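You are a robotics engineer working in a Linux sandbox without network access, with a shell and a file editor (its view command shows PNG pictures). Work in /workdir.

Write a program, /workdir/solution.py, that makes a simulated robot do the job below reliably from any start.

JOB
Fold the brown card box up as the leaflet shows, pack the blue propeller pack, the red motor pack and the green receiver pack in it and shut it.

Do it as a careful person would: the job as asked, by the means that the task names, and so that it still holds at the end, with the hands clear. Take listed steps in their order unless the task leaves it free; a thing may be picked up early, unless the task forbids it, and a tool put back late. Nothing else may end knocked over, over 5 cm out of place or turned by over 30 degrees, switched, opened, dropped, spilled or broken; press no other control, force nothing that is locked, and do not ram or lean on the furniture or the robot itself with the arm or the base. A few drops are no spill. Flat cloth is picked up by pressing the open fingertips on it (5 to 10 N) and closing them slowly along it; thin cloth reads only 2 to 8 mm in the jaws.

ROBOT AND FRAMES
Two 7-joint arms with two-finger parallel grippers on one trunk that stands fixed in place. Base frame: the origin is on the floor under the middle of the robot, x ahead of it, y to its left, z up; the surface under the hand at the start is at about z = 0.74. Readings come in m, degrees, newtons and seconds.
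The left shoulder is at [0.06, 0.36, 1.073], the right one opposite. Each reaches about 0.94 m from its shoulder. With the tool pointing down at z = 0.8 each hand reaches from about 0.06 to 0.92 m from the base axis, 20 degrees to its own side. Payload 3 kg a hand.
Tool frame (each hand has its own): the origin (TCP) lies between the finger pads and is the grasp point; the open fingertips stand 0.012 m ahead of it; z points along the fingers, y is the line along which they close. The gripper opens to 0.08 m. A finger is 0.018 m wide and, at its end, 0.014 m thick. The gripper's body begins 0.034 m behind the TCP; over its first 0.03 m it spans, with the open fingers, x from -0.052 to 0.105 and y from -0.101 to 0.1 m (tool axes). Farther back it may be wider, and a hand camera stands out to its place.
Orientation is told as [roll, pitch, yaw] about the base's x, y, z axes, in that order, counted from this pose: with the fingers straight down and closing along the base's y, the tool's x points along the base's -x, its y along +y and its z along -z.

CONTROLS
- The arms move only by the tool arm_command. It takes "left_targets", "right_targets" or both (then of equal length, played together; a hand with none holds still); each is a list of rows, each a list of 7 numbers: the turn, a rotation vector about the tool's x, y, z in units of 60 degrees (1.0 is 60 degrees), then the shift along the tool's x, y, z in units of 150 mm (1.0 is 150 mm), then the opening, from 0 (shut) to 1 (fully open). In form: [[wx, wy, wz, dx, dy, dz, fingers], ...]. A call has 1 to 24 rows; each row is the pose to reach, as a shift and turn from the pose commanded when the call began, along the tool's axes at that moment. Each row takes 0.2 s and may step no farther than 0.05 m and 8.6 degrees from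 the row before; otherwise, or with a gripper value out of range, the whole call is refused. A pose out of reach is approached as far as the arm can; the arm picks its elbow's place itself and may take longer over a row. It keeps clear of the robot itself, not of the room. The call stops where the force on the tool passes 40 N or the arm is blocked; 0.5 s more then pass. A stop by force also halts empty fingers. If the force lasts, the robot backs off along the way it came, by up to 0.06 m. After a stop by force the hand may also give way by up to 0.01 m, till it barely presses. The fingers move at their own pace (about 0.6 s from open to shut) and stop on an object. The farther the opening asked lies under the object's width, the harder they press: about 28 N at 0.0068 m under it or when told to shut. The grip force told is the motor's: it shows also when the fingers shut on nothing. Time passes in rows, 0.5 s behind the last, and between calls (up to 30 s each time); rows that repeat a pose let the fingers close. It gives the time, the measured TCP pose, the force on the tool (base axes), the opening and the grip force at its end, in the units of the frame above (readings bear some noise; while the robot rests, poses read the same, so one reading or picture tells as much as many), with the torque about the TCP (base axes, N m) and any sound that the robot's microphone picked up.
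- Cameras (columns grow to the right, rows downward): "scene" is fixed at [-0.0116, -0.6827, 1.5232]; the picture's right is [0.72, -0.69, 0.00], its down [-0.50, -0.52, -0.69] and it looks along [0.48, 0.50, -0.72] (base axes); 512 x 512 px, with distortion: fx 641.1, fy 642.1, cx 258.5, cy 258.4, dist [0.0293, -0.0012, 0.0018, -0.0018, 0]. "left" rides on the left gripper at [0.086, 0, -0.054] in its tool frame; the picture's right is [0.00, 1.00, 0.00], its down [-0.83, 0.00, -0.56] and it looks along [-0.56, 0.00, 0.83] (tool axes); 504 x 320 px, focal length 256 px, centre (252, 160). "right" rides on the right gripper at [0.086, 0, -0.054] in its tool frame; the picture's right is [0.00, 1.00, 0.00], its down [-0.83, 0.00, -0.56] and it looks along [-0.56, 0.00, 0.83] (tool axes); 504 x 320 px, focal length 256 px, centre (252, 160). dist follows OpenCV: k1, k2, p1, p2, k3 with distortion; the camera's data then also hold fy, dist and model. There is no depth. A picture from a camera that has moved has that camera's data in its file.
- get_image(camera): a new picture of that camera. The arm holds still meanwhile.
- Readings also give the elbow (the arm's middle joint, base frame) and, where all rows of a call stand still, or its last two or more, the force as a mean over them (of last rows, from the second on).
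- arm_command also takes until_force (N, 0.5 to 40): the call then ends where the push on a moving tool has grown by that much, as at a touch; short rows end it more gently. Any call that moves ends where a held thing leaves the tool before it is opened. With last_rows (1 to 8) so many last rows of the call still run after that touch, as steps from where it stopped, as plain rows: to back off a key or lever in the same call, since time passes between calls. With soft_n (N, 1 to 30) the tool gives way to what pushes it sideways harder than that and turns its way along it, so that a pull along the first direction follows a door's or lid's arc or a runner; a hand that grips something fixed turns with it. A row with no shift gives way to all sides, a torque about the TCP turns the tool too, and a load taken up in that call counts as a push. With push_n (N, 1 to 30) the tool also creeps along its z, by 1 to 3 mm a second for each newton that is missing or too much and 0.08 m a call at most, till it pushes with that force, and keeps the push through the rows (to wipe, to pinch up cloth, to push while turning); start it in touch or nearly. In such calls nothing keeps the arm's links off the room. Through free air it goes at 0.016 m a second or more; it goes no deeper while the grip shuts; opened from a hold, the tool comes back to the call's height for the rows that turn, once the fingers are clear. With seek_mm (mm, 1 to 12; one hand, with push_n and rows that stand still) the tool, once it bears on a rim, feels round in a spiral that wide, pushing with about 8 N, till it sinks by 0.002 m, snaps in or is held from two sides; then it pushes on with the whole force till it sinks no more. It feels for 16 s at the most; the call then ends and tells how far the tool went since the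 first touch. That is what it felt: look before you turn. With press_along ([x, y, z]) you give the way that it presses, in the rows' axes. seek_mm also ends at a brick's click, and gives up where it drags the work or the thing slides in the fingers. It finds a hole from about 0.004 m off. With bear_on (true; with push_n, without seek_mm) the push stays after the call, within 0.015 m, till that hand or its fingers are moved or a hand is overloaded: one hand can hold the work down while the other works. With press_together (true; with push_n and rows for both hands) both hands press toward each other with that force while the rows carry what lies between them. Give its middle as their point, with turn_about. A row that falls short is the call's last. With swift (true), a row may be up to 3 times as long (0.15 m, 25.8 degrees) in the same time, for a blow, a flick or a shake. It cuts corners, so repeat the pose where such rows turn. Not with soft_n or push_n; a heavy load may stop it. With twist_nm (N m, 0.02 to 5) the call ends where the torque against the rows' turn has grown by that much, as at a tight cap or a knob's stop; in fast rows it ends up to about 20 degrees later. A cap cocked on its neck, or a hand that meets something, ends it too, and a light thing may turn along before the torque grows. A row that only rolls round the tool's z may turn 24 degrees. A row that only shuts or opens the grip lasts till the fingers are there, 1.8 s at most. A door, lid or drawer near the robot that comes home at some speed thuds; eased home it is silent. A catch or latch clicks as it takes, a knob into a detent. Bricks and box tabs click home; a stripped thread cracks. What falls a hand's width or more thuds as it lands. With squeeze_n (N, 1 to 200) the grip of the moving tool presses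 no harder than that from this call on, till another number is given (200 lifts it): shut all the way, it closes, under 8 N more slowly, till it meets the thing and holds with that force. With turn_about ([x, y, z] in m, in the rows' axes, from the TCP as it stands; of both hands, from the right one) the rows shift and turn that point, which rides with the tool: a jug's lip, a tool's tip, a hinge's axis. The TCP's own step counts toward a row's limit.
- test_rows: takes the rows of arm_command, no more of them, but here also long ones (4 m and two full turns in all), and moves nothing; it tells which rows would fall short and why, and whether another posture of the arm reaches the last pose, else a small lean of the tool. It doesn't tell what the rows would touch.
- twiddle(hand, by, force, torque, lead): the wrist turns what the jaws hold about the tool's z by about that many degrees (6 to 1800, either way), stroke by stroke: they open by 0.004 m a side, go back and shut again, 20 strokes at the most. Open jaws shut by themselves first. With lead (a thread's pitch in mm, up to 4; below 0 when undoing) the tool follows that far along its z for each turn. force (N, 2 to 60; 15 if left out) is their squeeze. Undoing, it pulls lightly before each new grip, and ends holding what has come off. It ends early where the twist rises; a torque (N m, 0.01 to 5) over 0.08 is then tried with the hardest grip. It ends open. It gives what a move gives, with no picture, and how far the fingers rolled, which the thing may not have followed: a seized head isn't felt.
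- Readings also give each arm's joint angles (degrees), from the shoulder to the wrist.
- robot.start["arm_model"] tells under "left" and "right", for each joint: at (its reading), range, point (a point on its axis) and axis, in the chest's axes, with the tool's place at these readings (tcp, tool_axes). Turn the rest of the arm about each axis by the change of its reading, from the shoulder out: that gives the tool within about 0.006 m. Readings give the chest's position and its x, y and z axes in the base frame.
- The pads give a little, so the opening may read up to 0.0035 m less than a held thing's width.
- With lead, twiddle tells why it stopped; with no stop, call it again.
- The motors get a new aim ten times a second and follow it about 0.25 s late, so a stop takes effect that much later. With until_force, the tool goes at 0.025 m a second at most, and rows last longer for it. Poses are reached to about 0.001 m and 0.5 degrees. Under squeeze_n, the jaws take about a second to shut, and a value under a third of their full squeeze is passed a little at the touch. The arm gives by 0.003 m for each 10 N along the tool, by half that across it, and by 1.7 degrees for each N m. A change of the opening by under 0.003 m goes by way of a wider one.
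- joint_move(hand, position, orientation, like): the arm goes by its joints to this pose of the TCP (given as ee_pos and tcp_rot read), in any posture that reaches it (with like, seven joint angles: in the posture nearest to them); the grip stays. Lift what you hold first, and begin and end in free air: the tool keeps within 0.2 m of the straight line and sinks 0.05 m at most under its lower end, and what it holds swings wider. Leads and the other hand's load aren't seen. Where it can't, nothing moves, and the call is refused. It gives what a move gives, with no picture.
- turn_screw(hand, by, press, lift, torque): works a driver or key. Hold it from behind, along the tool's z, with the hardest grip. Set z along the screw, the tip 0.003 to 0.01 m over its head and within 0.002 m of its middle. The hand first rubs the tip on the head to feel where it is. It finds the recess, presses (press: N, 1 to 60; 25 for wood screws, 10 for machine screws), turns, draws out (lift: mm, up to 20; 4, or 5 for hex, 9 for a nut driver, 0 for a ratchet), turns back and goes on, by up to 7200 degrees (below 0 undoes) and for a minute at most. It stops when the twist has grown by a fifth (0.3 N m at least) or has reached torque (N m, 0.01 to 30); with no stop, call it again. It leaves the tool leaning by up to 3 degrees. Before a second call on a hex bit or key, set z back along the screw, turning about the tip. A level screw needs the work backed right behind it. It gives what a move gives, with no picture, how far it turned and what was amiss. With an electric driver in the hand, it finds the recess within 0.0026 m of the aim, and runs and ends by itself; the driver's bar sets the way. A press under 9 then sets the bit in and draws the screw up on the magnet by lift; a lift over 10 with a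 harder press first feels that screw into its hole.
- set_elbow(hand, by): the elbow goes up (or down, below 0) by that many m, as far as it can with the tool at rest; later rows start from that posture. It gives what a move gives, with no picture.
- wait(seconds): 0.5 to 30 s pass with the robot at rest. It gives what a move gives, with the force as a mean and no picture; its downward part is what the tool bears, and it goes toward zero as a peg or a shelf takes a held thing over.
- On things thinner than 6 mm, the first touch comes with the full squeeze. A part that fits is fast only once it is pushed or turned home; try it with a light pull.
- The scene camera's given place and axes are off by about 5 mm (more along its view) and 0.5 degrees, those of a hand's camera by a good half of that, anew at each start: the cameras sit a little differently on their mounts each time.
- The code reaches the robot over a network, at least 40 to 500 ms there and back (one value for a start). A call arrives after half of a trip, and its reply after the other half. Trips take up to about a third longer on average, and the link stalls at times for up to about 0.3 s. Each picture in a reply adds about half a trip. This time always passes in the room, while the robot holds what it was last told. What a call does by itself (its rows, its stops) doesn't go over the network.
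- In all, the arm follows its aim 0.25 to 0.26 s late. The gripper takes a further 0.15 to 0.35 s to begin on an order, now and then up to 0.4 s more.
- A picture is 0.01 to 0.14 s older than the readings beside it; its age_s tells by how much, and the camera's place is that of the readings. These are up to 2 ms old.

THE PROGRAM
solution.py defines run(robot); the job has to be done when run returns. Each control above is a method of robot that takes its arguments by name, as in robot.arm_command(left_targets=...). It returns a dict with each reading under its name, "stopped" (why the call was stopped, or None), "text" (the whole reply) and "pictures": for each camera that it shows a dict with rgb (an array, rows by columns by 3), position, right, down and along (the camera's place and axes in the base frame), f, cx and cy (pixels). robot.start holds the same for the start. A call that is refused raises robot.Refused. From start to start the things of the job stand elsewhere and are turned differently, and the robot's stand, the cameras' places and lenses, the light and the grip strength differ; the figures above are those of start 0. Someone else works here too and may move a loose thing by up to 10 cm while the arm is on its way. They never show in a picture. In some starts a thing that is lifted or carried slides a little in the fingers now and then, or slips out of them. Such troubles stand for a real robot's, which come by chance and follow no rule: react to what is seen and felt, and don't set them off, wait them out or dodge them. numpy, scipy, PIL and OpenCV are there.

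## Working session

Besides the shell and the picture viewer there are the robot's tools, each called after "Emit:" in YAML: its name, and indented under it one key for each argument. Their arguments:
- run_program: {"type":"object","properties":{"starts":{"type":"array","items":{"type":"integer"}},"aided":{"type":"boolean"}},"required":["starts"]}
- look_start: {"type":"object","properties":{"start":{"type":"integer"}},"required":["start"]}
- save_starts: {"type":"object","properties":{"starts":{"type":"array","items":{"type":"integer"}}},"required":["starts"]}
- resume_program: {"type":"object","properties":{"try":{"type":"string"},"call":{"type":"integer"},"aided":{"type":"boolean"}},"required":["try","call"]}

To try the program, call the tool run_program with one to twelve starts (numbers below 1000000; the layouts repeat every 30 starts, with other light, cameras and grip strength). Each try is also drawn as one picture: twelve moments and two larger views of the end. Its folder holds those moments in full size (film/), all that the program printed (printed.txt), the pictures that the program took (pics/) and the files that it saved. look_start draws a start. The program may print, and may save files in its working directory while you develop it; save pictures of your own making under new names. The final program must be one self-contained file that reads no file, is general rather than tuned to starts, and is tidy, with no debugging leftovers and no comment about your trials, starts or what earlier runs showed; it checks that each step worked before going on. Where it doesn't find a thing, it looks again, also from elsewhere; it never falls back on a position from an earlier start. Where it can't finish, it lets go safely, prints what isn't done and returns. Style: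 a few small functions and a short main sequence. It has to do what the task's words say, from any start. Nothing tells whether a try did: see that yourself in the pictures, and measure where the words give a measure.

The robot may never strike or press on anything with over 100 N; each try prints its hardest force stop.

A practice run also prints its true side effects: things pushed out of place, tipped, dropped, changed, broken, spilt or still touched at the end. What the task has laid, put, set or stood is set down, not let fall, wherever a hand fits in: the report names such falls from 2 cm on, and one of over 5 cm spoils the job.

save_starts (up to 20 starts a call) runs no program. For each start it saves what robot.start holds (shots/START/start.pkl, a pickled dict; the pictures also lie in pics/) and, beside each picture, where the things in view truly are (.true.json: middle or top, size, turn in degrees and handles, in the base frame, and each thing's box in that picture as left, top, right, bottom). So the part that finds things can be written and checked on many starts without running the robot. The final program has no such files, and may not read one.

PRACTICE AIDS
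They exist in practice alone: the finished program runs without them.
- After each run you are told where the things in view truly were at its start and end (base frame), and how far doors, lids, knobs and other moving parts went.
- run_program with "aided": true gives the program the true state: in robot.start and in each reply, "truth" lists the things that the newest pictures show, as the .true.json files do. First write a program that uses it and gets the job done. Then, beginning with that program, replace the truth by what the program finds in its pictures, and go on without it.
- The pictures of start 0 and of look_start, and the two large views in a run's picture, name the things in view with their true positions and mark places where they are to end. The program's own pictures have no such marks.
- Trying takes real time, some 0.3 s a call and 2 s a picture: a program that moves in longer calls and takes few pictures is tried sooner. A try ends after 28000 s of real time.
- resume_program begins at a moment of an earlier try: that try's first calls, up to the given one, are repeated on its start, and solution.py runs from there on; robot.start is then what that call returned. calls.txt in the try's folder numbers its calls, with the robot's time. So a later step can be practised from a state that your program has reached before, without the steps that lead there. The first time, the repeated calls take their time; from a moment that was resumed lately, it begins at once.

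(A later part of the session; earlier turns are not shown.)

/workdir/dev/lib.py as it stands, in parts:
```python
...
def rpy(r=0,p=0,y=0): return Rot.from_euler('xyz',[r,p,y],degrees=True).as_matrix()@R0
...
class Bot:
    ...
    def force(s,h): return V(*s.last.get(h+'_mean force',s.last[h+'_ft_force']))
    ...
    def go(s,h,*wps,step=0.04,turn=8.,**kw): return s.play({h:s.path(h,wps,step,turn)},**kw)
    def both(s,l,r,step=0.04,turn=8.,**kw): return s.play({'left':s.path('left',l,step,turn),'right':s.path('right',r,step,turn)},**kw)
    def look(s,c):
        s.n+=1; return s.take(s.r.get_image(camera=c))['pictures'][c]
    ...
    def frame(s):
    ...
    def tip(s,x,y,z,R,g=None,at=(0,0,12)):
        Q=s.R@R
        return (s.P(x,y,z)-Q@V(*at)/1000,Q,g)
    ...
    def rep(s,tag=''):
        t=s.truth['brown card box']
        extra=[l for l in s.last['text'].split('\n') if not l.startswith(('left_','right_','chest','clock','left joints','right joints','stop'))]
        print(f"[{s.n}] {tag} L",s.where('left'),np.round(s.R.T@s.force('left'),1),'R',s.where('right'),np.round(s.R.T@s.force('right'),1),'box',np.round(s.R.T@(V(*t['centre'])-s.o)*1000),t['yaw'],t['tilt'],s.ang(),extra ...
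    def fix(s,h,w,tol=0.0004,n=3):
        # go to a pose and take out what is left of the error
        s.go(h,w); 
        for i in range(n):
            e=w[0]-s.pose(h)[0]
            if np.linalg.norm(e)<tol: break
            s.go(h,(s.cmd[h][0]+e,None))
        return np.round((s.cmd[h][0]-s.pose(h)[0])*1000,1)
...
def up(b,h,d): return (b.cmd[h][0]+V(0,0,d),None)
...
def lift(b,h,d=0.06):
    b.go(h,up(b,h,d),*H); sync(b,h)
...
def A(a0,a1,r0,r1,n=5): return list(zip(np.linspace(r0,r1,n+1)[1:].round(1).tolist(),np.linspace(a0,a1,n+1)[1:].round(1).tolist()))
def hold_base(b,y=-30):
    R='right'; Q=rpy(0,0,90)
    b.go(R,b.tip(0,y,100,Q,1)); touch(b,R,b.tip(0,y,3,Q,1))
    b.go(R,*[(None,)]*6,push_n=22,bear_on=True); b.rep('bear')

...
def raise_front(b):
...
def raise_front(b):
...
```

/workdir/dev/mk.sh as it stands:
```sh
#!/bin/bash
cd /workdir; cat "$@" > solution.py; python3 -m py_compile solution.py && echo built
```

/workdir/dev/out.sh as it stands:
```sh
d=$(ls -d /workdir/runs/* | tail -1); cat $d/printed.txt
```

Emit:
resume_program:
  try: "runs/026_start0"
  call: 98
  aided: true

```text
start 0: the program ran to its end; ended at 275 s after 62 calls; force stops 0; side effects: none; picture: runs/034_start0/film.png
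truly, at the start (base frame, m): brown card box middle [0.48, -0.162, 0.741], turned -178.0 degrees; blue propeller pack middle [0.34, 0.184, 0.749], turned -122.0 degrees; brown card box inside top [0.48, -0.164, 0.743], turned -178.0 degrees; red motor pack middle [0.422, 0.145, 0.75], turned 77.0 degrees; green receiver pack middle [0.606, 0.153, 0.748], turned 20.0 degrees; box leaflet middle [0.699, -0.17, 0.873], turned -90.0 degrees; brown card box left side middle [0.577, -0.159, 0.741], turned to -0.0 degrees (shut 90.0, open 0.0); brown card box left back ear middle [0.581, -0.27, 0.741], turned to 0.0 degrees (shut 90.0, open 0.0); brown card box back wall middle [0.484, -0.274, 0.741], turned to -0.0 degrees (shut 90.0, open 0.0); brown card box left front ear middle [0.573, -0.046, 0.741], turned to -0.0 degrees (shut 90.0, open 0.0); brown card box inner wall middle [0.473, 0.007, 0.741], turned to 0.0 degrees (shut 90.0, open 0.0); brown card box front wall middle [0.476, -0.05, 0.741], turned to -0.0 degrees (shut 90.0, open 0.0); brown card box right side middle [0.383, -0.166, 0.741], turned to -0.0 degrees (shut 90.0, open 0.0); brown card box wall top middle [0.475, -0.021, 0.741], turned to -0.0 degrees (shut 90.0, open 0.0); brown card box right back ear middle [0.387, -0.277, 0.741], turned to 0.0 degrees (shut 90.0, open 0.0); brown card box left lid wing middle [0.575, -0.382, 0.741], turned to 0.0 degrees (shut 90.0, open 0.0)
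truly, at the end (base frame, m): brown card box middle [0.457, -0.161, 0.742], turned -178.0 degrees; blue propeller pack middle [0.34, 0.184, 0.749], turned -122.0 degrees; brown card box inside top [0.457, -0.162, 0.743], turned -178.0 degrees; red motor pack middle [0.422, 0.145, 0.75], turned 77.0 degrees; green receiver pack middle [0.606, 0.153, 0.748], turned 20.0 degrees; brown card box inner wall middle [0.453, -0.062, 0.798], turned to 58.0 degrees (shut 90.0, open 0.0); brown card box wall top middle [0.452, -0.04, 0.783], turned to 45.3 degrees (shut 90.0, open 0.0); brown card box left front ear middle [0.504, -0.068, 0.773], turned to 75.2 degrees (shut 90.0, open 0.0); brown card box right front ear middle [0.403, -0.072, 0.773], turned to 74.7 degrees (shut 90.0, open 0.0); brown card box front wall middle [0.453, -0.057, 0.761], turned to 47.9 degrees (shut 90.0, open 0.0); brown card box left back ear middle [0.515, -0.255, 0.773], turned to 61.9 degrees (shut 90.0, open 0.0); brown card box right back ear middle [0.409, -0.258, 0.773], turned to 65.7 degrees (shut 90.0, open 0.0); brown card box back wall middle [0.462, -0.273, 0.742], turned to -0.0 degrees (shut 90.0, open 0.0); brown card box left side middle [0.535, -0.157, 0.766], turned to 75.4 degrees (shut 90.0, open 0.0); brown card box right side middle [0.379, -0.164, 0.766], turned to 75.8 degrees (shut 90.0, open 0.0); brown card box lid middle [0.466, -0.38, 0.741], turned to 0.0 degrees (shut 90.0, open 0.0)
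truly, parts that move: brown card box left side turns from 90 (shut) to 0 (open) degrees: -0 at the start, -0 to 91.8 on the way, 75.4 at the end; brown card box left back ear turns from 90 (shut) to 0 (open) degrees: 0 at the start, 0 to 69.6 on the way, 61.9 at the end; brown card box back wall turns from 90 (shut) to 0 (open) degrees: -0 at the start, -0.1 to 2.9 on the way, -0 at the end; brown card box left front ear turns from 90 (shut) to 0 (open) degrees: -0 at the start, -0 to 110.3 on the way, 75.2 at the end; brown card box inner wall turns from 90 (shut) to 0 (open) degrees: 0 at the start, 0 to 110 on the way, 58 at the end; brown card box front wall turns from 90 (shut) to 0 (open) degrees: -0 at the start, -0.1 to 95.6 on the way, 47.9 at the end; brown card box right side turns from 90 (shut) to 0 (open) degrees: -0 at the start, -0 to 92 on the way, 75.8 at the end; brown card box wall top turns from 90 (shut) to 0 (open) degrees: -0 at the start, -0 to 86.8 on the way, 45.3 at the end
.6 12.7] box [-0.  0.  1.] -178.0 0 rbe=70 iw=20 wt=48 fw=72 rfe=89 lfe=88 rs=92 lbe=67 ls=88 
[45] roll [47. 71.] 0.0483 L [ 0.3 85.7 71. ] [ 1.3 -0.8  2.2] R [ -0.3 -98.5  43.1] [-1.1 -3.2 14.1] box [-0.  0.  1.] -178.0 0 rbe=70 iw=20 wt=67 fw=74 rfe=89 lfe=88 rs=92 lbe=66 ls=89 
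[46] roll [43. 54.] 0.0481 L [-0.1 81.8 54.3] [ 0.1 -0.4  1.7] R [ -0.3 -98.5  43.1] [-1.1 -3.9 14.1] box [-0.  1.  1.] -178.0 0 rbe=69 iw=19 wt=87 fw=74 rfe=89 lfe=88 rs=92 lbe=66 ls=89 
[47] roll [38 45 48] 0.0482 L [ 0.  75.7 47.7] [-0.5 -0.4  6.8] R [ -0.8 -98.8  42.4] [-1.9 -4.5 13.5] box [-0.  1.  1.] -178.0 0 rbe=69 iw=23 wt=86 fw=82 rfe=89 lfe=97 rs=92 lbe=65 ls=91 
[48] roll [37 35 44] 0.0442 L [ 0.7 73.4 39.7] [-0.2  1.9 12.6] R [ -0.4 -98.4  42.4] [-0.4 -3.8 13.3] box [-0.  1.  1.] -178.0 0 rbe=68 iw=44 wt=76 fw=84 rfe=89 lfe=96 rs=92 lbe=64 ls=92 
[49] roll [38 26 41] 0.0413 L [-0.1 72.7 27. ] [ 0.7 -0.8  3.8] R [ -0.3 -98.2  42.5] [-0.4 -2.9 14.4] box [-0.  1.  1.] -178.0 0 rbe=69 iw=62 wt=74 fw=85 rfe=90 lfe=89 rs=92 lbe=64 ls=91 
[50] roll [42 19 36] 0.0367 L [-0.4 75.5 19.2] [-0.4 -1.8  1.9] R [ -0.2 -98.   42.5] [-0.5 -2.8 14.1] box [-0.  2.  1.] -178.0 0 rbe=69 iw=76 wt=72 fw=87 rfe=90 lfe=90 rs=92 lbe=64 ls=91 
[51] roll [50 18 26] 0.0262 L [ 0.2 77.3 18. ] [-0.1 -1.   0.9] R [ -0.1 -97.9  42.6] [-0.5 -2.1 14.8] box [-0.  2.  1.] -178.0 0 rbe=69 iw=79 wt=76 fw=89 rfe=90 lfe=90 rs=92 lbe=64 ls=91 
[52] roll [57 18 18] 0.0182 L [-0.  81.5 18.3] [-0.2 -0.   0.5] R [ -0.1 -98.   42.5] [ 0.1 -2.8 14.3] box [-0.  2.  3.] -178.0 1 rbe=68 iw=88 wt=79 fw=89 rfe=90 lfe=90 rs=92 lbe=64 ls=91 
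[53] roll [62 18 12] 0.0139 L [-0.3 83.4 18.2] [0.  1.3 1.3] R [  0.1 -97.9  42.5] [ 0.3 -2.2 13.7] box [-0.  2.  2.] -178.0 1 rbe=69 iw=100 wt=72 fw=89 rfe=90 lfe=90 rs=92 lbe=63 ls=91 
[54] roll [69 18  0] 0.0092 L [-0.2 85.  17.2] [0.1 3.5 1.1] R [  0.1 -98.1  42.5] [ 0.4 -2.9 13.8] box [-0.  1.  2.] -178.0 0 rbe=69 iw=110 wt=70 fw=90 rfe=90 lfe=90 rs=92 lbe=64 ls=91 
[56] open L [-0.6 83.7 17.8] [ 0.  -0.5  0.6] R [  0.1 -98.   42.6] [ 0.2 -2.4 13.9] box [-0.  2.  2.] -178.0 0 rbe=69 iw=94 wt=68 fw=88 rfe=90 lfe=90 rs=92 lbe=64 ls=91 
[58] up L [  0.1  83.9 120.6] [ 0.6 -0.4 -0.1] R [  0.2 -97.7  42.4] [-0.2 -1.2 14.4] box [-0.  4.  6.] -178.0 3 bw=3 rbe=68 iw=60 wt=47 fw=49 rfe=88 lfe=88 rs=91 lbe=63 ls=91 
[62] end L [  0.4  83.4 120.6] [-0.2 -0.3 -0.2] R [  0.1 -97.6 139.2] [-0.3 -0.2  0.3] box [-2.  4.  2.] -178.0 0 rbe=66 iw=58 wt=45 fw=48 rfe=75 lfe=75 rs=76 lbe=62 ls=75
```

```bash
cd /workdir; dev/out.sh | grep -v lean | head -24
```

```text
[3] start L [ -0.9 228.4 111.3] [-0.1  0.2 -0.3] R [   1.  -181.2   96.5] [-0.5  0.1  0.4] box [ 0. -0.  2.] -179.0 0 rbe=72 rfe=71 lfe=70 lbe=70 
[9] bear L [  1.  215.4  99. ] [-0.  -0.1 -0.1] R [ -0.3 -40.9   3.3] [-4.5 -2.3 20.1] box [ 0. -0.  1.] -179.0 0 rbe=72 rfe=71 lfe=70 rs=71 lbe=70 ls=63 
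[13] table L [  1.4 208.1   0.4] [ 0.2 -0.2 -0.2] R [ -0.2 -40.8   3.2] [-3.8 -2.2 23. ] box [0. 1. 1.] -178.0 0 rbe=72 rfe=71 lfe=70 rs=71 lbe=70 ls=63 
[22] polar (55.0, 52.0) L [  2.  179.2  46.2] [-0.5  6.6  5.2] R [  0.1 -41.    3.2] [-3.2 -2.9 20.6] box [ 0. -0.  1.] -178.0 0 rbe=72 iw=21 wt=36 rfe=70 lfe=70 rs=71 lbe=70 ls=63 
[23] regrip L [  0.1 199.1   9.3] [0.  2.9 0.8] R [  0.1 -41.    3.2] [-3.1 -2.6 20.9] box [ 0. -0.  1.] -178.0 0 rbe=72 iw=7 wt=14 rfe=70 lfe=70 rs=71 lbe=70 ls=63 
[24] up L [ -0.7 152.8  68.1] [-0.5  2.  -0.3] R [  0.2 -41.    3.2] [-3.  -2.7 20.6] box [ 1. -0.  1.] -178.0 0 rbe=72 iw=17 wt=32 fw=29 rfe=70 lfe=70 rs=70 lbe=70 ls=63 
[25] up L [ 0.4 58.9 78.8] [-1.   0.5  2.7] R [  0.4 -41.    3.1] [-2.9 -2.5 20.8] box [ 1. -0.  1.] -178.0 0 rbe=72 iw=16 wt=28 fw=96 rfe=108 lfe=110 rs=70 lbe=70 ls=65 
[26] released L [ -1.  184.7  80.1] [-0.3  0.2 -0.2] R [  0.5 -40.9   3.1] [-3.4 -3.3 22.2] box [ 1. -0.  1.] -178.0 0 rbe=72 iw=8 wt=15 fw=47 rfe=71 lfe=70 rs=70 lbe=70 ls=65 
[33] ears 61 L [ -0.4 184.2  80.2] [-0.2 -0.  -0.2] R [ -0.4 -97.7  59.9] [-0.1 -1.1  3.4] box [-0.  0.  1.] -178.0 0 rbe=72 iw=8 wt=15 fw=47 rfe=71 lfe=70 rs=70 lbe=69 ls=67 
[34] ears 58 L [ -0.5 184.1  80.2] [-0.  -0.   0.2] R [ -0.3 -97.1  58.1] [-0.9 -1.5  6.7] box [-0.  0.  1.] -178.0 0 rbe=72 iw=8 wt=15 fw=45 rfe=72 lfe=70 rs=74 lbe=69 ls=70 
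[35] ears 54.5 L [ -0.4 184.2  80.2] [ 0.1 -0.   0.4] R [ -0.3 -97.8  55. ] [-0.3 -1.6  7.2] box [-0.  0.  1.] -178.0 0 rbe=71 iw=8 wt=15 fw=41 rfe=74 lfe=71 rs=78 lbe=68 ls=75 
[36] ears 50.5 L [ -0.5 184.1  80.2] [0.3 0.1 0.2] R [ -0.6 -97.   51.4] [-0.5 -1.7  7.4] box [-0.  0.  1.] -178.0 0 rbe=72 iw=8 wt=15 fw=36 rfe=77 lfe=73 rs=84 lbe=69 ls=80 
[37] ears 47.5 L [ -0.4 184.2  80.2] [-0.4 -0.3 -0.3] R [ -0.2 -98.1  48.3] [-0.6 -1.5  7. ] box [-0.  0.  2.] -178.0 0 rbe=72 iw=8 wt=15 fw=34 rfe=81 lfe=76 rs=87 lbe=68 ls=83 
[38] ears 45 L [ -0.5 184.1  80.2] [-0.2  0.2  0.2] R [ -0.8 -97.4  46. ] [-0.2 -1.3  7.4] box [-0.  0.  2.] -178.0 0 rbe=72 iw=8 wt=15 fw=31 rfe=84 lfe=79 rs=89 lbe=69 ls=86 
[39] bear L [ -0.5 184.2  80.3] [ 0.1 -0.1 -0. ] R [ -0.3 -97.7  44.6] [-1.  -2.3 12. ] box [-0.  0.  3.] -178.0 1 rbe=72 iw=8 wt=15 fw=31 rfe=86 lfe=80 rs=90 lbe=69 ls=87 
[41] ready L [  0.6 203.5  74. ] [-0.2 -0.3  0.5] R [ -0.3 -97.6  44.4] [-0.2 -2.9 13.8] box [-0.  0.  2.] -178.0 0 rbe=72 iw=8 wt=15 fw=31 rfe=86 lfe=80 rs=91 lbe=68 ls=87 
[42] roll [127.  88.] 0.0477 L [  0.3 164.7  89.4] [-0.7  2.   4.2] R [ -0.2 -97.6  44.1] [-0.6 -3.1 13.2] box [-0.  0.  1.] -178.0 0 rbe=71 iw=18 wt=32 fw=40 rfe=88 lfe=84 rs=91 lbe=68 ls=88 
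[43] roll [95. 93.] 0.0481 L [  0.1 132.4  94.8] [0.6 0.6 3.6] R [ -0.1 -98.   43.8] [-0.8 -3.5 13.3] box [-0.  0.  1.] -178.0 0 rbe=71 iw=20 wt=38 fw=55 rfe=89 lfe=86 rs=92 lbe=68 ls=88 
[44] roll [61. 86.] 0.0483 L [ 0.3 99.3 87.9] [-0.4 -0.5  3. ] R [ -0.2 -98.2  43.3] [-0.8 -3.6 12.7] box [-0.  0.  1.] -178.0 0 rbe=70 iw=20 wt=48 fw=72 rfe=89 lfe=88 rs=92 lbe=67 ls=88 
[45] roll [47. 71.] 0.0483 L [ 0.3 85.7 71. ] [ 1.3 -0.8  2.2] R [ -0.3 -98.5  43.1] [-1.1 -3.2 14.1] box [-0.  0.  1.] -178.0 0 rbe=70 iw=20 wt=67 fw=74 rfe=89 lfe=88 rs=92 lbe=66 ls=89 
[46] roll [43. 54.] 0.0481 L [-0.1 81.8 54.3] [ 0.1 -0.4  1.7] R [ -0.3 -98.5  43.1] [-1.1 -3.9 14.1] box [-0.  1.  1.] -178.0 0 rbe=69 iw=19 wt=87 fw=74 rfe=89 lfe=88 rs=92 lbe=66 ls=89 
[47] roll [38 45 48] 0.0482 L [ 0.  75.7 47.7] [-0.5 -0.4  6.8] R [ -0.8 -98.8  42.4] [-1.9 -4.5 13.5] box [-0.  1.  1.] -178.0 0 rbe=69 iw=23 wt=86 fw=82 rfe=89 lfe=97 rs=92 lbe=65 ls=91 
[48] roll [37 35 44] 0.0442 L [ 0.7 73.4 39.7] [-0.2  1.9 12.6] R [ -0.4 -98.4  42.4] [-0.4 -3.8 13.3] box [-0.  1.  1.] -178.0 0 rbe=68 iw=44 wt=76 fw=84 rfe=89 lfe=96 rs=92 lbe=64 ls=92 
[49] roll [38 26 41] 0.0413 L [-0.1 72.7 27. ] [ 0.7 -0.8  3.8] R [ -0.3 -98.2  42.5] [-0.4 -2.9 14.4] box [-0.  1.  1.] -178.0 0 rbe=69 iw=62 wt=74 fw=85 rfe=90 lfe=89 rs=92 lbe=64 ls=91 
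```

```bash
cd /workdir; cat >> dev/lib.py <<'E'

def front_over(b):
    L,R='left','right'; Q=rpy(0,0,90); y=-96
    F=lambda y,z,w=48:b.tip(0,y+14+w/2,z,rpy(),w/80)
    C=lambda y,z,S:[(y+r*np.cos(np.radians(a)),z+r*np.sin(np.radians(a))) for r,a in S]
    b.both([F(165,82)],[b.tip(0,y,95,Q,1)]); b.fix(R,b.tip(0,y,68,Q,1),0.001)
    b.go(L,F(143,82),step=0.01)
    for (z,g),a in zip(((61,.95),(58,.8),(54.5,.64),(50.5,.49),(47.5,.38),(45,.3)),(55,60,66,72,78,84)):
        b.both([F(*C(86.5,1.5,[(98-(a-55)*0.2,a)])[0])]+H,[b.tip(0,y,z,Q,g)]+H); b.rep(f'ears {z}')
    b.go(R,*[(None,)]*5,push_n=14,bear_on=True); b.rep('bear')
    for P in (C(86.5,1.5,A(84,107,92,89)),C(83,54,A(125,155,39.5,41)),C(83,54,A(155,180,41,41)),
              [(38,45,48)],[(37,37,44)],[(39,30,40)],[(44,25,33)],[(51,21,25)],[(57,17,18)],[(62,13,12)],[(63,9,11)]):
        b.go(L,*[F(*p) for p in P],*H,*H,step=0.008); b.rep(f'roll {np.round(P[-1])} {b.last["left_gripper_width"]}')
    b.go(L,F(63,4,11),step=0.0007,until_force=12); b.rep('palm')
    b.go(L,(None,None,0),*H,*H); b.rep('pinch')
    b.look('left')
    b.go(L,(None,None,0.35),*H,*H); b.rep('open')
    b.go(L,F(54,120,30)); b.look('left'); b.rep('up')
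E
cat > dev/e22.py <<'E'
def run(robot):
    b=Bot(robot); L,R='left','right'
    lift(b,R,0.1); b.look('left'); b.look('right'); b.frame(); b.rep('start')
    b.go(L,b.tip(0,215,100,rpy(0,0,-90),0))
    hold_base(b,-42)
    b.look('left')
    raise_front(b)
    lift(b,R,0.1); b.look('right'); b.frame()
    front_over(b)
    lift(b,R,0.1); b.look('right'); b.look('left'); b.look('scene'); b.rep('end')
E
dev/mk.sh dev/lib.py dev/e22.py
```

```text
built
```

Emit:
resume_program:
  try: "runs/026_start0"
  call: 98
  aided: true

```text
start 0: the program ran to its end; ended at 274 s after 61 calls; force stops 0; side effects: none; picture: runs/035_start0/film.png
truly, at the start (base frame, m): brown card box middle [0.48, -0.162, 0.741], turned -178.0 degrees; blue propeller pack middle [0.34, 0.184, 0.749], turned -122.0 degrees; brown card box inside top [0.48, -0.164, 0.743], turned -178.0 degrees; red motor pack middle [0.422, 0.145, 0.75], turned 77.0 degrees; green receiver pack middle [0.606, 0.153, 0.748], turned 20.0 degrees; box leaflet middle [0.699, -0.17, 0.873], turned -90.0 degrees; brown card box left side middle [0.577, -0.159, 0.741], turned to -0.0 degrees (shut 90.0, open 0.0); brown card box left back ear middle [0.581, -0.27, 0.741], turned to 0.0 degrees (shut 90.0, open 0.0); brown card box back wall middle [0.484, -0.274, 0.741], turned to -0.0 degrees (shut 90.0, open 0.0); brown card box left front ear middle [0.573, -0.046, 0.741], turned to -0.0 degrees (shut 90.0, open 0.0); brown card box inner wall middle [0.473, 0.007, 0.741], turned to 0.0 degrees (shut 90.0, open 0.0); brown card box front wall middle [0.476, -0.05, 0.741], turned to -0.0 degrees (shut 90.0, open 0.0); brown card box right side middle [0.383, -0.166, 0.741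], turned to -0.0 degrees (shut 90.0, open 0.0); brown card box wall top middle [0.475, -0.021, 0.741], turned to -0.0 degrees (shut 90.0, open 0.0); brown card box right back ear middle [0.387, -0.277, 0.741], turned to 0.0 degrees (shut 90.0, open 0.0); brown card box left lid wing middle [0.575, -0.382, 0.741], turned to 0.0 degrees (shut 90.0, open 0.0)
truly, at the end (base frame, m): brown card box middle [0.459, -0.16, 0.742], turned -178.0 degrees; blue propeller pack middle [0.34, 0.184, 0.749], turned -122.0 degrees; brown card box inside top [0.459, -0.162, 0.743], turned -178.0 degrees; red motor pack middle [0.422, 0.145, 0.75], turned 77.0 degrees; green receiver pack middle [0.606, 0.153, 0.748], turned 20.0 degrees; brown card box inner wall middle [0.455, -0.063, 0.8], turned to 44.7 degrees (shut 90.0, open 0.0); brown card box wall top middle [0.454, -0.041, 0.783], turned to 54.5 degrees (shut 90.0, open 0.0); brown card box left front ear middle [0.507, -0.067, 0.774], turned to 73.9 degrees (shut 90.0, open 0.0); brown card box right front ear middle [0.404, -0.071, 0.774], turned to 74.3 degrees (shut 90.0, open 0.0); brown card box front wall middle [0.455, -0.057, 0.761], turned to 48.8 degrees (shut 90.0, open 0.0); brown card box right back ear middle [0.41, -0.257, 0.773], turned to 66.1 degrees (shut 90.0, open 0.0); brown card box left back ear middle [0.517, -0.254, 0.773], turned to 63.3 degrees (shut 90.0, open 0.0); brown card box back wall middle [0.464, -0.273, 0.742], turned to -0.0 degrees (shut 90.0, open 0.0); brown card box left side middle [0.537, -0.157, 0.766], turned to 74.1 degrees (shut 90.0, open 0.0); brown card box right side middle [0.381, -0.164, 0.766], turned to 74.7 degrees (shut 90.0, open 0.0); brown card box lid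 middle [0.468, -0.379, 0.741], turned to 0.0 degrees (shut 90.0, open 0.0)
truly, parts that move: brown card box left side turns from 90 (shut) to 0 (open) degrees: -0 at the start, -0 to 91 on the way, 74.1 at the end; brown card box left back ear turns from 90 (shut) to 0 (open) degrees: 0 at the start, 0 to 69.6 on the way, 63.3 at the end; brown card box back wall turns from 90 (shut) to 0 (open) degrees: -0 at the start, -0.1 to 2.7 on the way, -0 at the end; brown card box left front ear turns from 90 (shut) to 0 (open) degrees: -0 at the start, -0 to 111.4 on the way, 73.9 at the end; brown card box inner wall turns from 90 (shut) to 0 (open) degrees: 0 at the start, 0 to 77.9 on the way, 44.7 at the end; brown card box front wall turns from 90 (shut) to 0 (open) degrees: -0 at the start, -0.1 to 95.9 on the way, 48.8 at the end; brown card box right side turns from 90 (shut) to 0 (open) degrees: -0 at the start, -0 to 92 on the way, 74.7 at the end; brown card box wall top turns from 90 (shut) to 0 (open) degrees: -0 at the start, -0 to 97.9 on the way, 54.5 at the end
] 0.0478 L [ 0.9 79.9 55.6] [0.4 2.1 4.5] R [  0.7 -96.2  43.2] [-2.5 -2.  14.2] box [1. 0. 1.] -178.0 0 rbe=71 iw=20 wt=71 fw=90 rfe=90 lfe=90 rs=92 lbe=67 ls=90 
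[44] roll [38 45 48] 0.0481 L [ 1.2 75.3 47.6] [-0.   1.2  4.9] R [  0.6 -96.2  43.2] [-2.8 -2.  14. ] box [1. 0. 1.] -178.0 0 rbe=71 iw=34 wt=73 fw=90 rfe=90 lfe=90 rs=92 lbe=67 ls=90 
[45] roll [37 37 44] 0.0439 L [-0.3 72.6 37.4] [ 0.2 -0.8  2.9] R [  0.6 -96.1  43.3] [-2.8 -1.6 14.7] box [1. 0. 1.] -178.0 0 rbe=71 iw=36 wt=84 fw=90 rfe=90 lfe=90 rs=92 lbe=67 ls=90 
[46] roll [39 30 40] 0.0402 L [-0.  72.1 30.3] [-0.  -1.1  2.5] R [  0.7 -96.1  43.3] [-2.8 -1.8 14.4] box [1. 0. 1.] -178.0 0 rbe=71 iw=36 wt=94 fw=90 rfe=90 lfe=90 rs=92 lbe=67 ls=90 
[47] roll [44 25 33] 0.033 L [ 0.5 73.6 26. ] [ 0.4 -2.2  2.6] R [  1.  -96.2  43.1] [-1.7 -1.  14. ] box [1. 1. 1.] -178.0 0 rbe=70 iw=41 wt=98 fw=90 rfe=90 lfe=90 rs=92 lbe=66 ls=91 
[48] roll [51 21 25] 0.0258 L [ 1.6 76.9 21.6] [0.3 0.4 4.2] R [  1.  -96.3  43.1] [-1.7 -1.4 13.7] box [1. 1. 1.] -178.0 0 rbe=70 iw=54 wt=98 fw=90 rfe=90 lfe=90 rs=92 lbe=66 ls=91 
[49] roll [57 17 18] 0.0218 L [ 1.3 79.1 18.2] [ 0.9 -0.5  4.2] R [  1.1 -96.3  43.1] [-1.7 -1.2 13.9] box [1. 2. 1.] -178.0 0 rbe=69 iw=64 wt=95 fw=90 rfe=90 lfe=90 rs=92 lbe=65 ls=91 
[50] roll [62 13 12] 0.0206 L [ 1.3 79.4 18.3] [-1.3 -0.8 12.9] R [  1.3 -96.4  43. ] [-1.  -1.5 13.2] box [1. 1. 1.] -178.0 0 rbe=69 iw=70 wt=91 fw=89 rfe=90 lfe=90 rs=92 lbe=65 ls=91 
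[51] roll [63  9 11] 0.0203 L [ 1.4 79.5 18.3] [-2.6  2.4 21.5] R [  1.2 -96.2  42.9] [-1.2 -2.  13.8] box [1. 1. 1.] -178.0 0 rbe=69 iw=71 wt=90 fw=89 rfe=90 lfe=90 rs=92 lbe=66 ls=91 
[52] palm L [ 1.4 79.6 18.3] [-3.3  4.  33.6] R [  1.4 -96.3  43. ] [-0.7 -1.7 13.4] box [1. 1. 1.] -178.0 0 rbe=69 iw=73 wt=89 fw=89 rfe=90 lfe=90 rs=92 lbe=65 ls=91 
[53] pinch L [ 1.5 79.6 18.2] [-3.6  4.4 32.2] R [  1.5 -96.4  43. ] [-1.3 -1.7 13.2] box [1. 1. 1.] -178.0 0 rbe=69 iw=74 wt=88 fw=90 rfe=90 lfe=90 rs=92 lbe=65 ls=91 
[55] open L [ 2.  81.  19.1] [-0.3 -1.   0.5] R [  1.8 -96.1  43.2] [-0.9 -2.  13.4] box [1. 1. 1.] -178.0 0 rbe=69 iw=78 wt=81 fw=88 rfe=90 lfe=90 rs=92 lbe=66 ls=91 
[57] up L [  0.6  82.2 118.9] [-0.2  0.5  0.5] R [  1.8 -95.9  42.5] [ 0.6 -1.2 15. ] box [1. 4. 5.] -178.0 3 bw=3 rbe=69 iw=45 wt=56 fw=49 rfe=88 lfe=88 rs=91 lbe=64 ls=91 
[61] end L [  0.7  82.  118.7] [-0.4 -0.2  0.1] R [  0.2 -96.8 139.4] [-0.6 -0.1  0.2] box [-0.  5.  2.] -178.0 0 rbe=66 iw=45 wt=54 fw=49 rfe=74 lfe=74 rs=75 lbe=63 ls=74
```

```bash
cd /workdir; dev/out.sh | grep -v lean | head -20
```

```text
[3] start L [ -1.  228.6 111.3] [-0.   0.2 -0.3] R [   0.8 -181.5   96.9] [-0.5  0.1  0.4] box [ 0. -0.  2.] -179.0 0 rbe=72 rfe=71 lfe=70 lbe=70 
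[9] bear L [  1.8 214.7  99.1] [-0.1 -0.  -0.2] R [ -0.1 -40.7   3.2] [-4.7 -2.4 20.5] box [0. 1. 1.] -179.0 0 rbe=72 rfe=71 lfe=70 rs=71 lbe=70 ls=63 
[13] table L [  1.1 208.8   0.5] [0.  0.  0.2] R [  0.  -40.6   3.2] [-4.1 -3.4 21.6] box [0. 1. 1.] -178.0 0 rbe=72 rfe=70 lfe=70 rs=71 lbe=70 ls=63 
[21] polar (55.0, 52.0) L [  2.1 179.   46.5] [-1.   6.3  4.5] R [  0.4 -40.8   3.2] [-3.1 -3.1 21.1] box [ 0. -0.  1.] -178.0 0 rbe=72 iw=16 wt=41 rfe=70 lfe=70 rs=70 lbe=70 ls=63 
[22] regrip L [  0.7 199.4   8.9] [-1.3  6.6  1.8] R [  0.4 -40.7   3.2] [-3.5 -3.3 20.6] box [ 0. -0.  1.] -178.0 0 rbe=72 iw=3 wt=17 rfe=70 lfe=70 rs=70 lbe=70 ls=63 
[23] up L [  0.9 151.5  67.9] [0.4 1.6 0.1] R [  0.5 -40.8   3.2] [-3.  -2.4 20.3] box [ 1. -0.  1.] -179.0 0 rbe=72 iw=12 wt=37 fw=30 rfe=70 lfe=70 rs=70 lbe=70 ls=63 
[24] up L [ 0.1 58.  79.2] [1.1 0.9 2.3] R [  0.6 -40.7   3.1] [-3.1 -4.  20.4] box [ 1. -0.  1.] -179.0 0 rbe=72 iw=10 wt=32 fw=96 rfe=109 lfe=111 rs=70 lbe=70 ls=65 
[25] released L [  0.5 183.5  79.9] [ 0.5  0.1 -0. ] R [  0.7 -40.5   3.1] [-3.  -3.5 21.4] box [1. 1. 1.] -178.0 0 rbe=72 iw=4 wt=18 fw=47 rfe=71 lfe=70 rs=70 lbe=70 ls=65 
[34] ears 61 L [  0.4 181.4  81. ] [-0.1  0.3  0. ] R [  1.2 -96.6  60.1] [-0.8 -0.8  4.7] box [1. 0. 1.] -178.0 0 rbe=71 iw=4 wt=18 fw=47 rfe=70 lfe=70 rs=70 lbe=68 ls=66 
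[35] ears 58 L [  1.3 173.6  85. ] [0.  0.5 0.1] R [  1.5 -96.1  58. ] [-0.4 -1.8  6.3] box [1. 0. 1.] -178.0 0 rbe=72 iw=4 wt=19 fw=52 rfe=75 lfe=73 rs=73 lbe=68 ls=71 
[36] ears 54.5 L [  1.6 163.1  89.4] [0.2 0.3 0.1] R [  1.4 -97.   53.9] [-0.7 -1.1  9. ] box [0. 0. 2.] -178.0 0 rbe=71 iw=4 wt=20 fw=57 rfe=81 lfe=80 rs=80 lbe=68 ls=77 
[37] ears 50.5 L [  0.6 154.1  91.6] [0.3 0.3 0.2] R [  1.4 -96.6  50.3] [-0.8 -2.3  8.5] box [0. 0. 2.] -178.0 0 rbe=71 iw=4 wt=20 fw=62 rfe=86 lfe=85 rs=86 lbe=68 ls=83 
[38] ears 47.5 L [  1.2 144.5  93.2] [0.  0.3 0.1] R [  1.3 -96.6  46.9] [-0.1 -1.6  8. ] box [0. 0. 2.] -178.0 0 rbe=71 iw=4 wt=21 fw=68 rfe=88 lfe=88 rs=89 lbe=68 ls=88 
[39] ears 45 L [  1.2 133.9  93.9] [0.2 0.7 0.3] R [  0.9 -96.5  44.6] [-1.1 -1.5  6.8] box [0. 0. 2.] -178.0 0 rbe=71 iw=4 wt=21 fw=74 rfe=89 lfe=88 rs=92 lbe=68 ls=89 
[40] bear L [  1.  133.9  94.2] [0.5 0.3 0.5] R [  0.5 -96.5  43.5] [-2.7 -1.9 12.3] box [0. 0. 2.] -178.0 0 rbe=71 iw=4 wt=21 fw=74 rfe=89 lfe=89 rs=92 lbe=68 ls=90 
[41] roll [60. 87.] 0.0478 L [ 0.6 98.3 87.3] [1.  1.8 0.5] R [  0.4 -96.7  43.2] [-3.  -3.9 14. ] box [0. 0. 2.] -178.0 1 rbe=71 iw=9 wt=32 fw=90 rfe=90 lfe=90 rs=92 lbe=67 ls=90 
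[42] roll [46. 71.] 0.0478 L [ 0.9 84.2 71.1] [0.4 2.5 1.5] R [  0.6 -96.2  43.1] [-3.1 -2.3 14.2] box [0. 0. 2.] -178.0 0 rbe=71 iw=13 wt=56 fw=90 rfe=90 lfe=90 rs=92 lbe=68 ls=90 
[43] roll [42. 54.] 0.0478 L [ 0.9 79.9 55.6] [0.4 2.1 4.5] R [  0.7 -96.2  43.2] [-2.5 -2.  14.2] box [1. 0. 1.] -178.0 0 rbe=71 iw=20 wt=71 fw=90 rfe=90 lfe=90 rs=92 lbe=67 ls=90 
[44] roll [38 45 48] 0.0481 L [ 1.2 75.3 47.6] [-0.   1.2  4.9] R [  0.6 -96.2  43.2] [-2.8 -2.  14. ] box [1. 0. 1.] -178.0 0 rbe=71 iw=34 wt=73 fw=90 rfe=90 lfe=90 rs=92 lbe=67 ls=90 
[45] roll [37 37 44] 0.0439 L [-0.3 72.6 37.4] [ 0.2 -0.8  2.9] R [  0.6 -96.1  43.3] [-2.8 -1.6 14.7] box [1. 0. 1.] -178.0 0 rbe=71 iw=36 wt=84 fw=90 rfe=90 lfe=90 rs=92 lbe=67 ls=90 
```

```bash
cd /workdir; python3 - <<'E'
s=open('/workdir/dev/lib.py').read()
i=s.rindex("              [(38,45,48)],[(37,37,44)]")
s=s[:i]+"""              [(38,45,48)],[(37,35,44)],[(38,26,41)],[(42,20,36)],[(50,19,26)],[(57,20,18)],[(62,21,12)],[(69,21,0)]):
        b.go(L,*[F(*p) for p in P],*H,*H,step=0.008); b.rep(f'roll {np.round(P[-1])} {b.last["left_gripper_width"]}')
    for k in range(5):
        b.go(L,up(b,L,-0.002),*H,step=0.001); b.rep('seat')
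        if b.force(L)[2]>22: break
    b.look('left')
    b.go(L,(None,None,0.35),*H,*H); b.rep('open')
    b.go(L,F(54,120,30)); b.look('left'); b.rep('up')
"""
open('/workdir/dev/lib.py','w').write(s)
E
dev/mk.sh dev/lib.py dev/e22.py
```

```text
built
```

Emit:
resume_program:
  try: "runs/026_start0"
  call: 98
  aided: true

```text
start 0: the program ran to its end; ended at 279 s after 64 calls; force stops 0; side effects: none; picture: runs/036_start0/film.png
truly, at the start (base frame, m): brown card box middle [0.48, -0.162, 0.741], turned -178.0 degrees; blue propeller pack middle [0.34, 0.184, 0.749], turned -122.0 degrees; brown card box inside top [0.48, -0.164, 0.743], turned -178.0 degrees; red motor pack middle [0.422, 0.145, 0.75], turned 77.0 degrees; green receiver pack middle [0.606, 0.153, 0.748], turned 20.0 degrees; box leaflet middle [0.699, -0.17, 0.873], turned -90.0 degrees; brown card box left side middle [0.577, -0.159, 0.741], turned to -0.0 degrees (shut 90.0, open 0.0); brown card box left back ear middle [0.581, -0.27, 0.741], turned to 0.0 degrees (shut 90.0, open 0.0); brown card box back wall middle [0.484, -0.274, 0.741], turned to -0.0 degrees (shut 90.0, open 0.0); brown card box left front ear middle [0.573, -0.046, 0.741], turned to -0.0 degrees (shut 90.0, open 0.0); brown card box inner wall middle [0.473, 0.007, 0.741], turned to 0.0 degrees (shut 90.0, open 0.0); brown card box front wall middle [0.476, -0.05, 0.741], turned to -0.0 degrees (shut 90.0, open 0.0); brown card box right side middle [0.383, -0.166, 0.741], turned to -0.0 degrees (shut 90.0, open 0.0); brown card box wall top middle [0.475, -0.021, 0.741], turned to -0.0 degrees (shut 90.0, open 0.0); brown card box right back ear middle [0.387, -0.277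, 0.741], turned to 0.0 degrees (shut 90.0, open 0.0); brown card box left lid wing middle [0.575, -0.382, 0.741], turned to 0.0 degrees (shut 90.0, open 0.0)
truly, at the end (base frame, m): brown card box middle [0.459, -0.161, 0.742], turned -178.0 degrees; blue propeller pack middle [0.34, 0.184, 0.749], turned -122.0 degrees; brown card box inside top [0.459, -0.163, 0.743], turned -178.0 degrees; red motor pack middle [0.422, 0.145, 0.75], turned 77.0 degrees; green receiver pack middle [0.606, 0.153, 0.748], turned 20.0 degrees; brown card box inner wall middle [0.455, -0.064, 0.799], turned to 47.7 degrees (shut 90.0, open 0.0); brown card box wall top middle [0.454, -0.042, 0.783], turned to 53.8 degrees (shut 90.0, open 0.0); brown card box left front ear middle [0.506, -0.068, 0.773], turned to 75.5 degrees (shut 90.0, open 0.0); brown card box right front ear middle [0.405, -0.072, 0.773], turned to 75.1 degrees (shut 90.0, open 0.0); brown card box front wall middle [0.455, -0.057, 0.761], turned to 48.7 degrees (shut 90.0, open 0.0); brown card box right back ear middle [0.41, -0.258, 0.773], turned to 64.8 degrees (shut 90.0, open 0.0); brown card box left back ear middle [0.517, -0.256, 0.772], turned to 61.3 degrees (shut 90.0, open 0.0); brown card box back wall middle [0.464, -0.273, 0.742], turned to -0.0 degrees (shut 90.0, open 0.0); brown card box left side middle [0.537, -0.158, 0.766], turned to 75.5 degrees (shut 90.0, open 0.0); brown card box right side middle [0.381, -0.164, 0.766], turned to 75.8 degrees (shut 90.0, open 0.0); brown card box lid middle [0.468, -0.38, 0.741], turned to 0.0 degrees (shut 90.0, open 0.0)
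truly, parts that move: brown card box left side turns from 90 (shut) to 0 (open) degrees: -0 at the start, -0 to 91.5 on the way, 75.5 at the end; brown card box left back ear turns from 90 (shut) to 0 (open) degrees: 0 at the start, 0 to 69.6 on the way, 61.3 at the end; brown card box back wall turns from 90 (shut) to 0 (open) degrees: -0 at the start, -0.1 to 2.6 on the way, -0 at the end; brown card box left front ear turns from 90 (shut) to 0 (open) degrees: -0 at the start, -0 to 109.5 on the way, 75.5 at the end; brown card box inner wall turns from 90 (shut) to 0 (open) degrees: 0 at the start, 0 to 82.7 on the way, 47.7 at the end; brown card box front wall turns from 90 (shut) to 0 (open) degrees: -0 at the start, -0.1 to 94.3 on the way, 48.7 at the end; brown card box right side turns from 90 (shut) to 0 (open) degrees: -0 at the start, -0 to 92 on the way, 75.8 at the end; brown card box wall top turns from 90 (shut) to 0 (open) degrees: -0 at the start, -0 to 98 on the way, 53.8 at the end
2 lbe=66 ls=91 
[46] roll [38 26 41] 0.0414 L [-0.3 71.8 26.7] [ 0.9 -0.8  2.8] R [  1.1 -96.7  42.9] [-2.3 -3.1 14.2] box [ 0. -0.  1.] -178.0 0 rbe=70 iw=36 wt=98 fw=90 rfe=90 lfe=90 rs=92 lbe=66 ls=91 
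[47] roll [42 20 36] 0.0366 L [ 0.5 73.4 20. ] [-0.5 -2.2  2.2] R [  1.1 -96.6  42.7] [-1.6 -2.9 14. ] box [ 0. -0.  1.] -178.0 0 rbe=69 iw=46 wt=98 fw=90 rfe=90 lfe=90 rs=92 lbe=66 ls=91 
[48] roll [50 19 26] 0.0266 L [ 0.5 76.4 19.2] [-0.4 -0.7  1.2] R [  1.2 -96.1  42.7] [-1.6 -1.9 13.8] box [1. 2. 1.] -178.0 0 rbe=68 iw=56 wt=97 fw=90 rfe=90 lfe=90 rs=92 lbe=64 ls=91 
[49] roll [57 20 18] 0.0217 L [ 0.1 79.1 19.7] [-0.8 -0.3  1.1] R [  1.4 -96.2  42.6] [-0.9 -2.3 13.2] box [1. 2. 2.] -178.0 0 rbe=67 iw=63 wt=96 fw=89 rfe=90 lfe=90 rs=92 lbe=63 ls=92 
[50] roll [62 21 12] 0.0198 L [ 0.2 80.1 21.9] [ 0.  -1.7  2.6] R [  1.5 -96.4  42.3] [-1.1 -2.6 14.1] box [1. 2. 3.] -178.0 1 bw=1 rbe=68 iw=71 wt=91 fw=89 rfe=90 lfe=90 rs=92 lbe=63 ls=92 
[51] roll [69 21  0] 0.0198 L [ 0.5 80.4 21.6] [-0.7 -3.3  3. ] R [  1.6 -96.2  42.3] [-1.1 -1.8 13.6] box [1. 3. 3.] -178.0 1 bw=1 rbe=67 iw=72 wt=90 fw=89 rfe=90 lfe=90 rs=92 lbe=63 ls=92 
[52] seat L [ 0.3 81.  21. ] [ 0.2 -4.1  3.2] R [  1.8 -96.1  42.5] [-0.7 -0.6 13.6] box [1. 3. 2.] -178.0 1 rbe=67 iw=73 wt=90 fw=89 rfe=90 lfe=90 rs=92 lbe=62 ls=92 
[53] seat L [ 0.3 81.6 19.3] [-1.  -0.4  5.8] R [  1.8 -95.9  42.7] [-0.4 -0.6 14. ] box [1. 3. 1.] -178.0 0 rbe=66 iw=74 wt=89 fw=89 rfe=90 lfe=90 rs=92 lbe=62 ls=92 
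[54] seat L [ 0.4 81.9 19.3] [-2.1  0.7 11.2] R [  1.8 -96.   42.7] [-0.2 -0.9 13.9] box [1. 3. 1.] -178.0 0 rbe=66 iw=79 wt=85 fw=89 rfe=90 lfe=90 rs=92 lbe=62 ls=92 
[55] seat L [ 0.4 81.9 19.3] [-3.4  2.1 15.5] R [  1.8 -96.   42.7] [-0.2 -1.  13.6] box [1. 3. 1.] -178.0 0 rbe=66 iw=81 wt=84 fw=89 rfe=90 lfe=90 rs=92 lbe=62 ls=92 
[56] seat L [ 0.5 82.  19.2] [-4.3  3.7 20. ] R [  1.8 -96.1  42.7] [ 0.  -1.3 13.2] box [1. 3. 1.] -178.0 0 rbe=66 iw=82 wt=83 fw=89 rfe=90 lfe=90 rs=92 lbe=62 ls=92 
[58] open L [ 0.4 82.7 21.2] [ 0.2 -1.1  0.7] R [  2.  -96.5  42.4] [-0.2 -2.1 13.4] box [1. 3. 3.] -178.0 1 rbe=66 iw=83 wt=77 fw=89 rfe=90 lfe=90 rs=92 lbe=62 ls=92 
[60] up L [  0.6  86.  118.2] [ 0.4 -0.  -0.4] R [  2.1 -96.   42.1] [ 0.5  0.3 13.9] box [1. 5. 5.] -178.0 3 bw=3 rbe=66 iw=50 wt=56 fw=50 rfe=88 lfe=88 rs=91 lbe=62 ls=91 
[64] end L [  0.7  85.9 118. ] [0.2 0.  0.2] R [  0.9 -97.5 138.5] [ 0.  -0.2  0.7] box [-0.  5.  2.] -178.0 0 rbe=65 iw=48 wt=54 fw=49 rfe=75 lfe=76 rs=76 lbe=61 ls=76
```

```bash
cd /workdir; cat >> dev/lib.py <<'E'

def front_over(b):
    L,R='left','right'; Q=rpy(0,0,90); y=-96
    F=lambda y,z,w=60:b.tip(0,y+14+w/2,z,rpy(),w/80)
    C=lambda y,z,S:[(y+r*np.cos(np.radians(a)),z+r*np.sin(np.radians(a))) for r,a in S]
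    b.both([F(165,82)],[b.tip(0,y,95,Q,1)]); b.fix(R,b.tip(0,y,68,Q,1),0.001)
    b.go(L,F(143,82),step=0.01)
    for (z,g),a in zip(((61,.95),(58,.8),(54.5,.64),(50.5,.49),(47.5,.38),(45,.3)),(55,60,66,72,78,84)):
        b.both([F(*C(86.5,1.5,[(98-(a-55)*0.2,a)])[0])]+H,[b.tip(0,y,z,Q,g)]+H); b.rep(f'ears {z}')
    b.go(R,*[(None,)]*5,push_n=14,bear_on=True); b.rep('bear')
    for P in (C(86.5,1.5,A(84,107,92,91)),C(83,54,A(125,150,41,48)),[(33,71),(26,65),(23,60)]):
        b.go(L,*[F(*p) for p in P],*H,step=0.008); b.rep(f'roll {np.round(P[-1])} {b.last["left_gripper_width"]}')
    for ya,z,yb in ((38,49,97),(41,42,95),(47.5,33.5,93),(55.5,28,91),(64.5,25,90),(73,25,89),(83,26.5,83)):
        b.go(L,F(ya-14,z,yb-ya),*H,*H,step=0.005); b.rep(f'in {ya} {b.last["left_gripper_width"]}')
    for k in range(5):
        b.go(L,up(b,L,-0.002),*H,step=0.001); b.rep('seat')
        if b.force(L)[2]>22: break
    b.look('left')
    b.go(L,(None,None,0.35),*H,*H); b.rep('open')
    b.go(L,F(54,120,30)); b.look('left'); b.rep('up')
E
dev/mk.sh dev/lib.py dev/e22.py
```

```text
built
```

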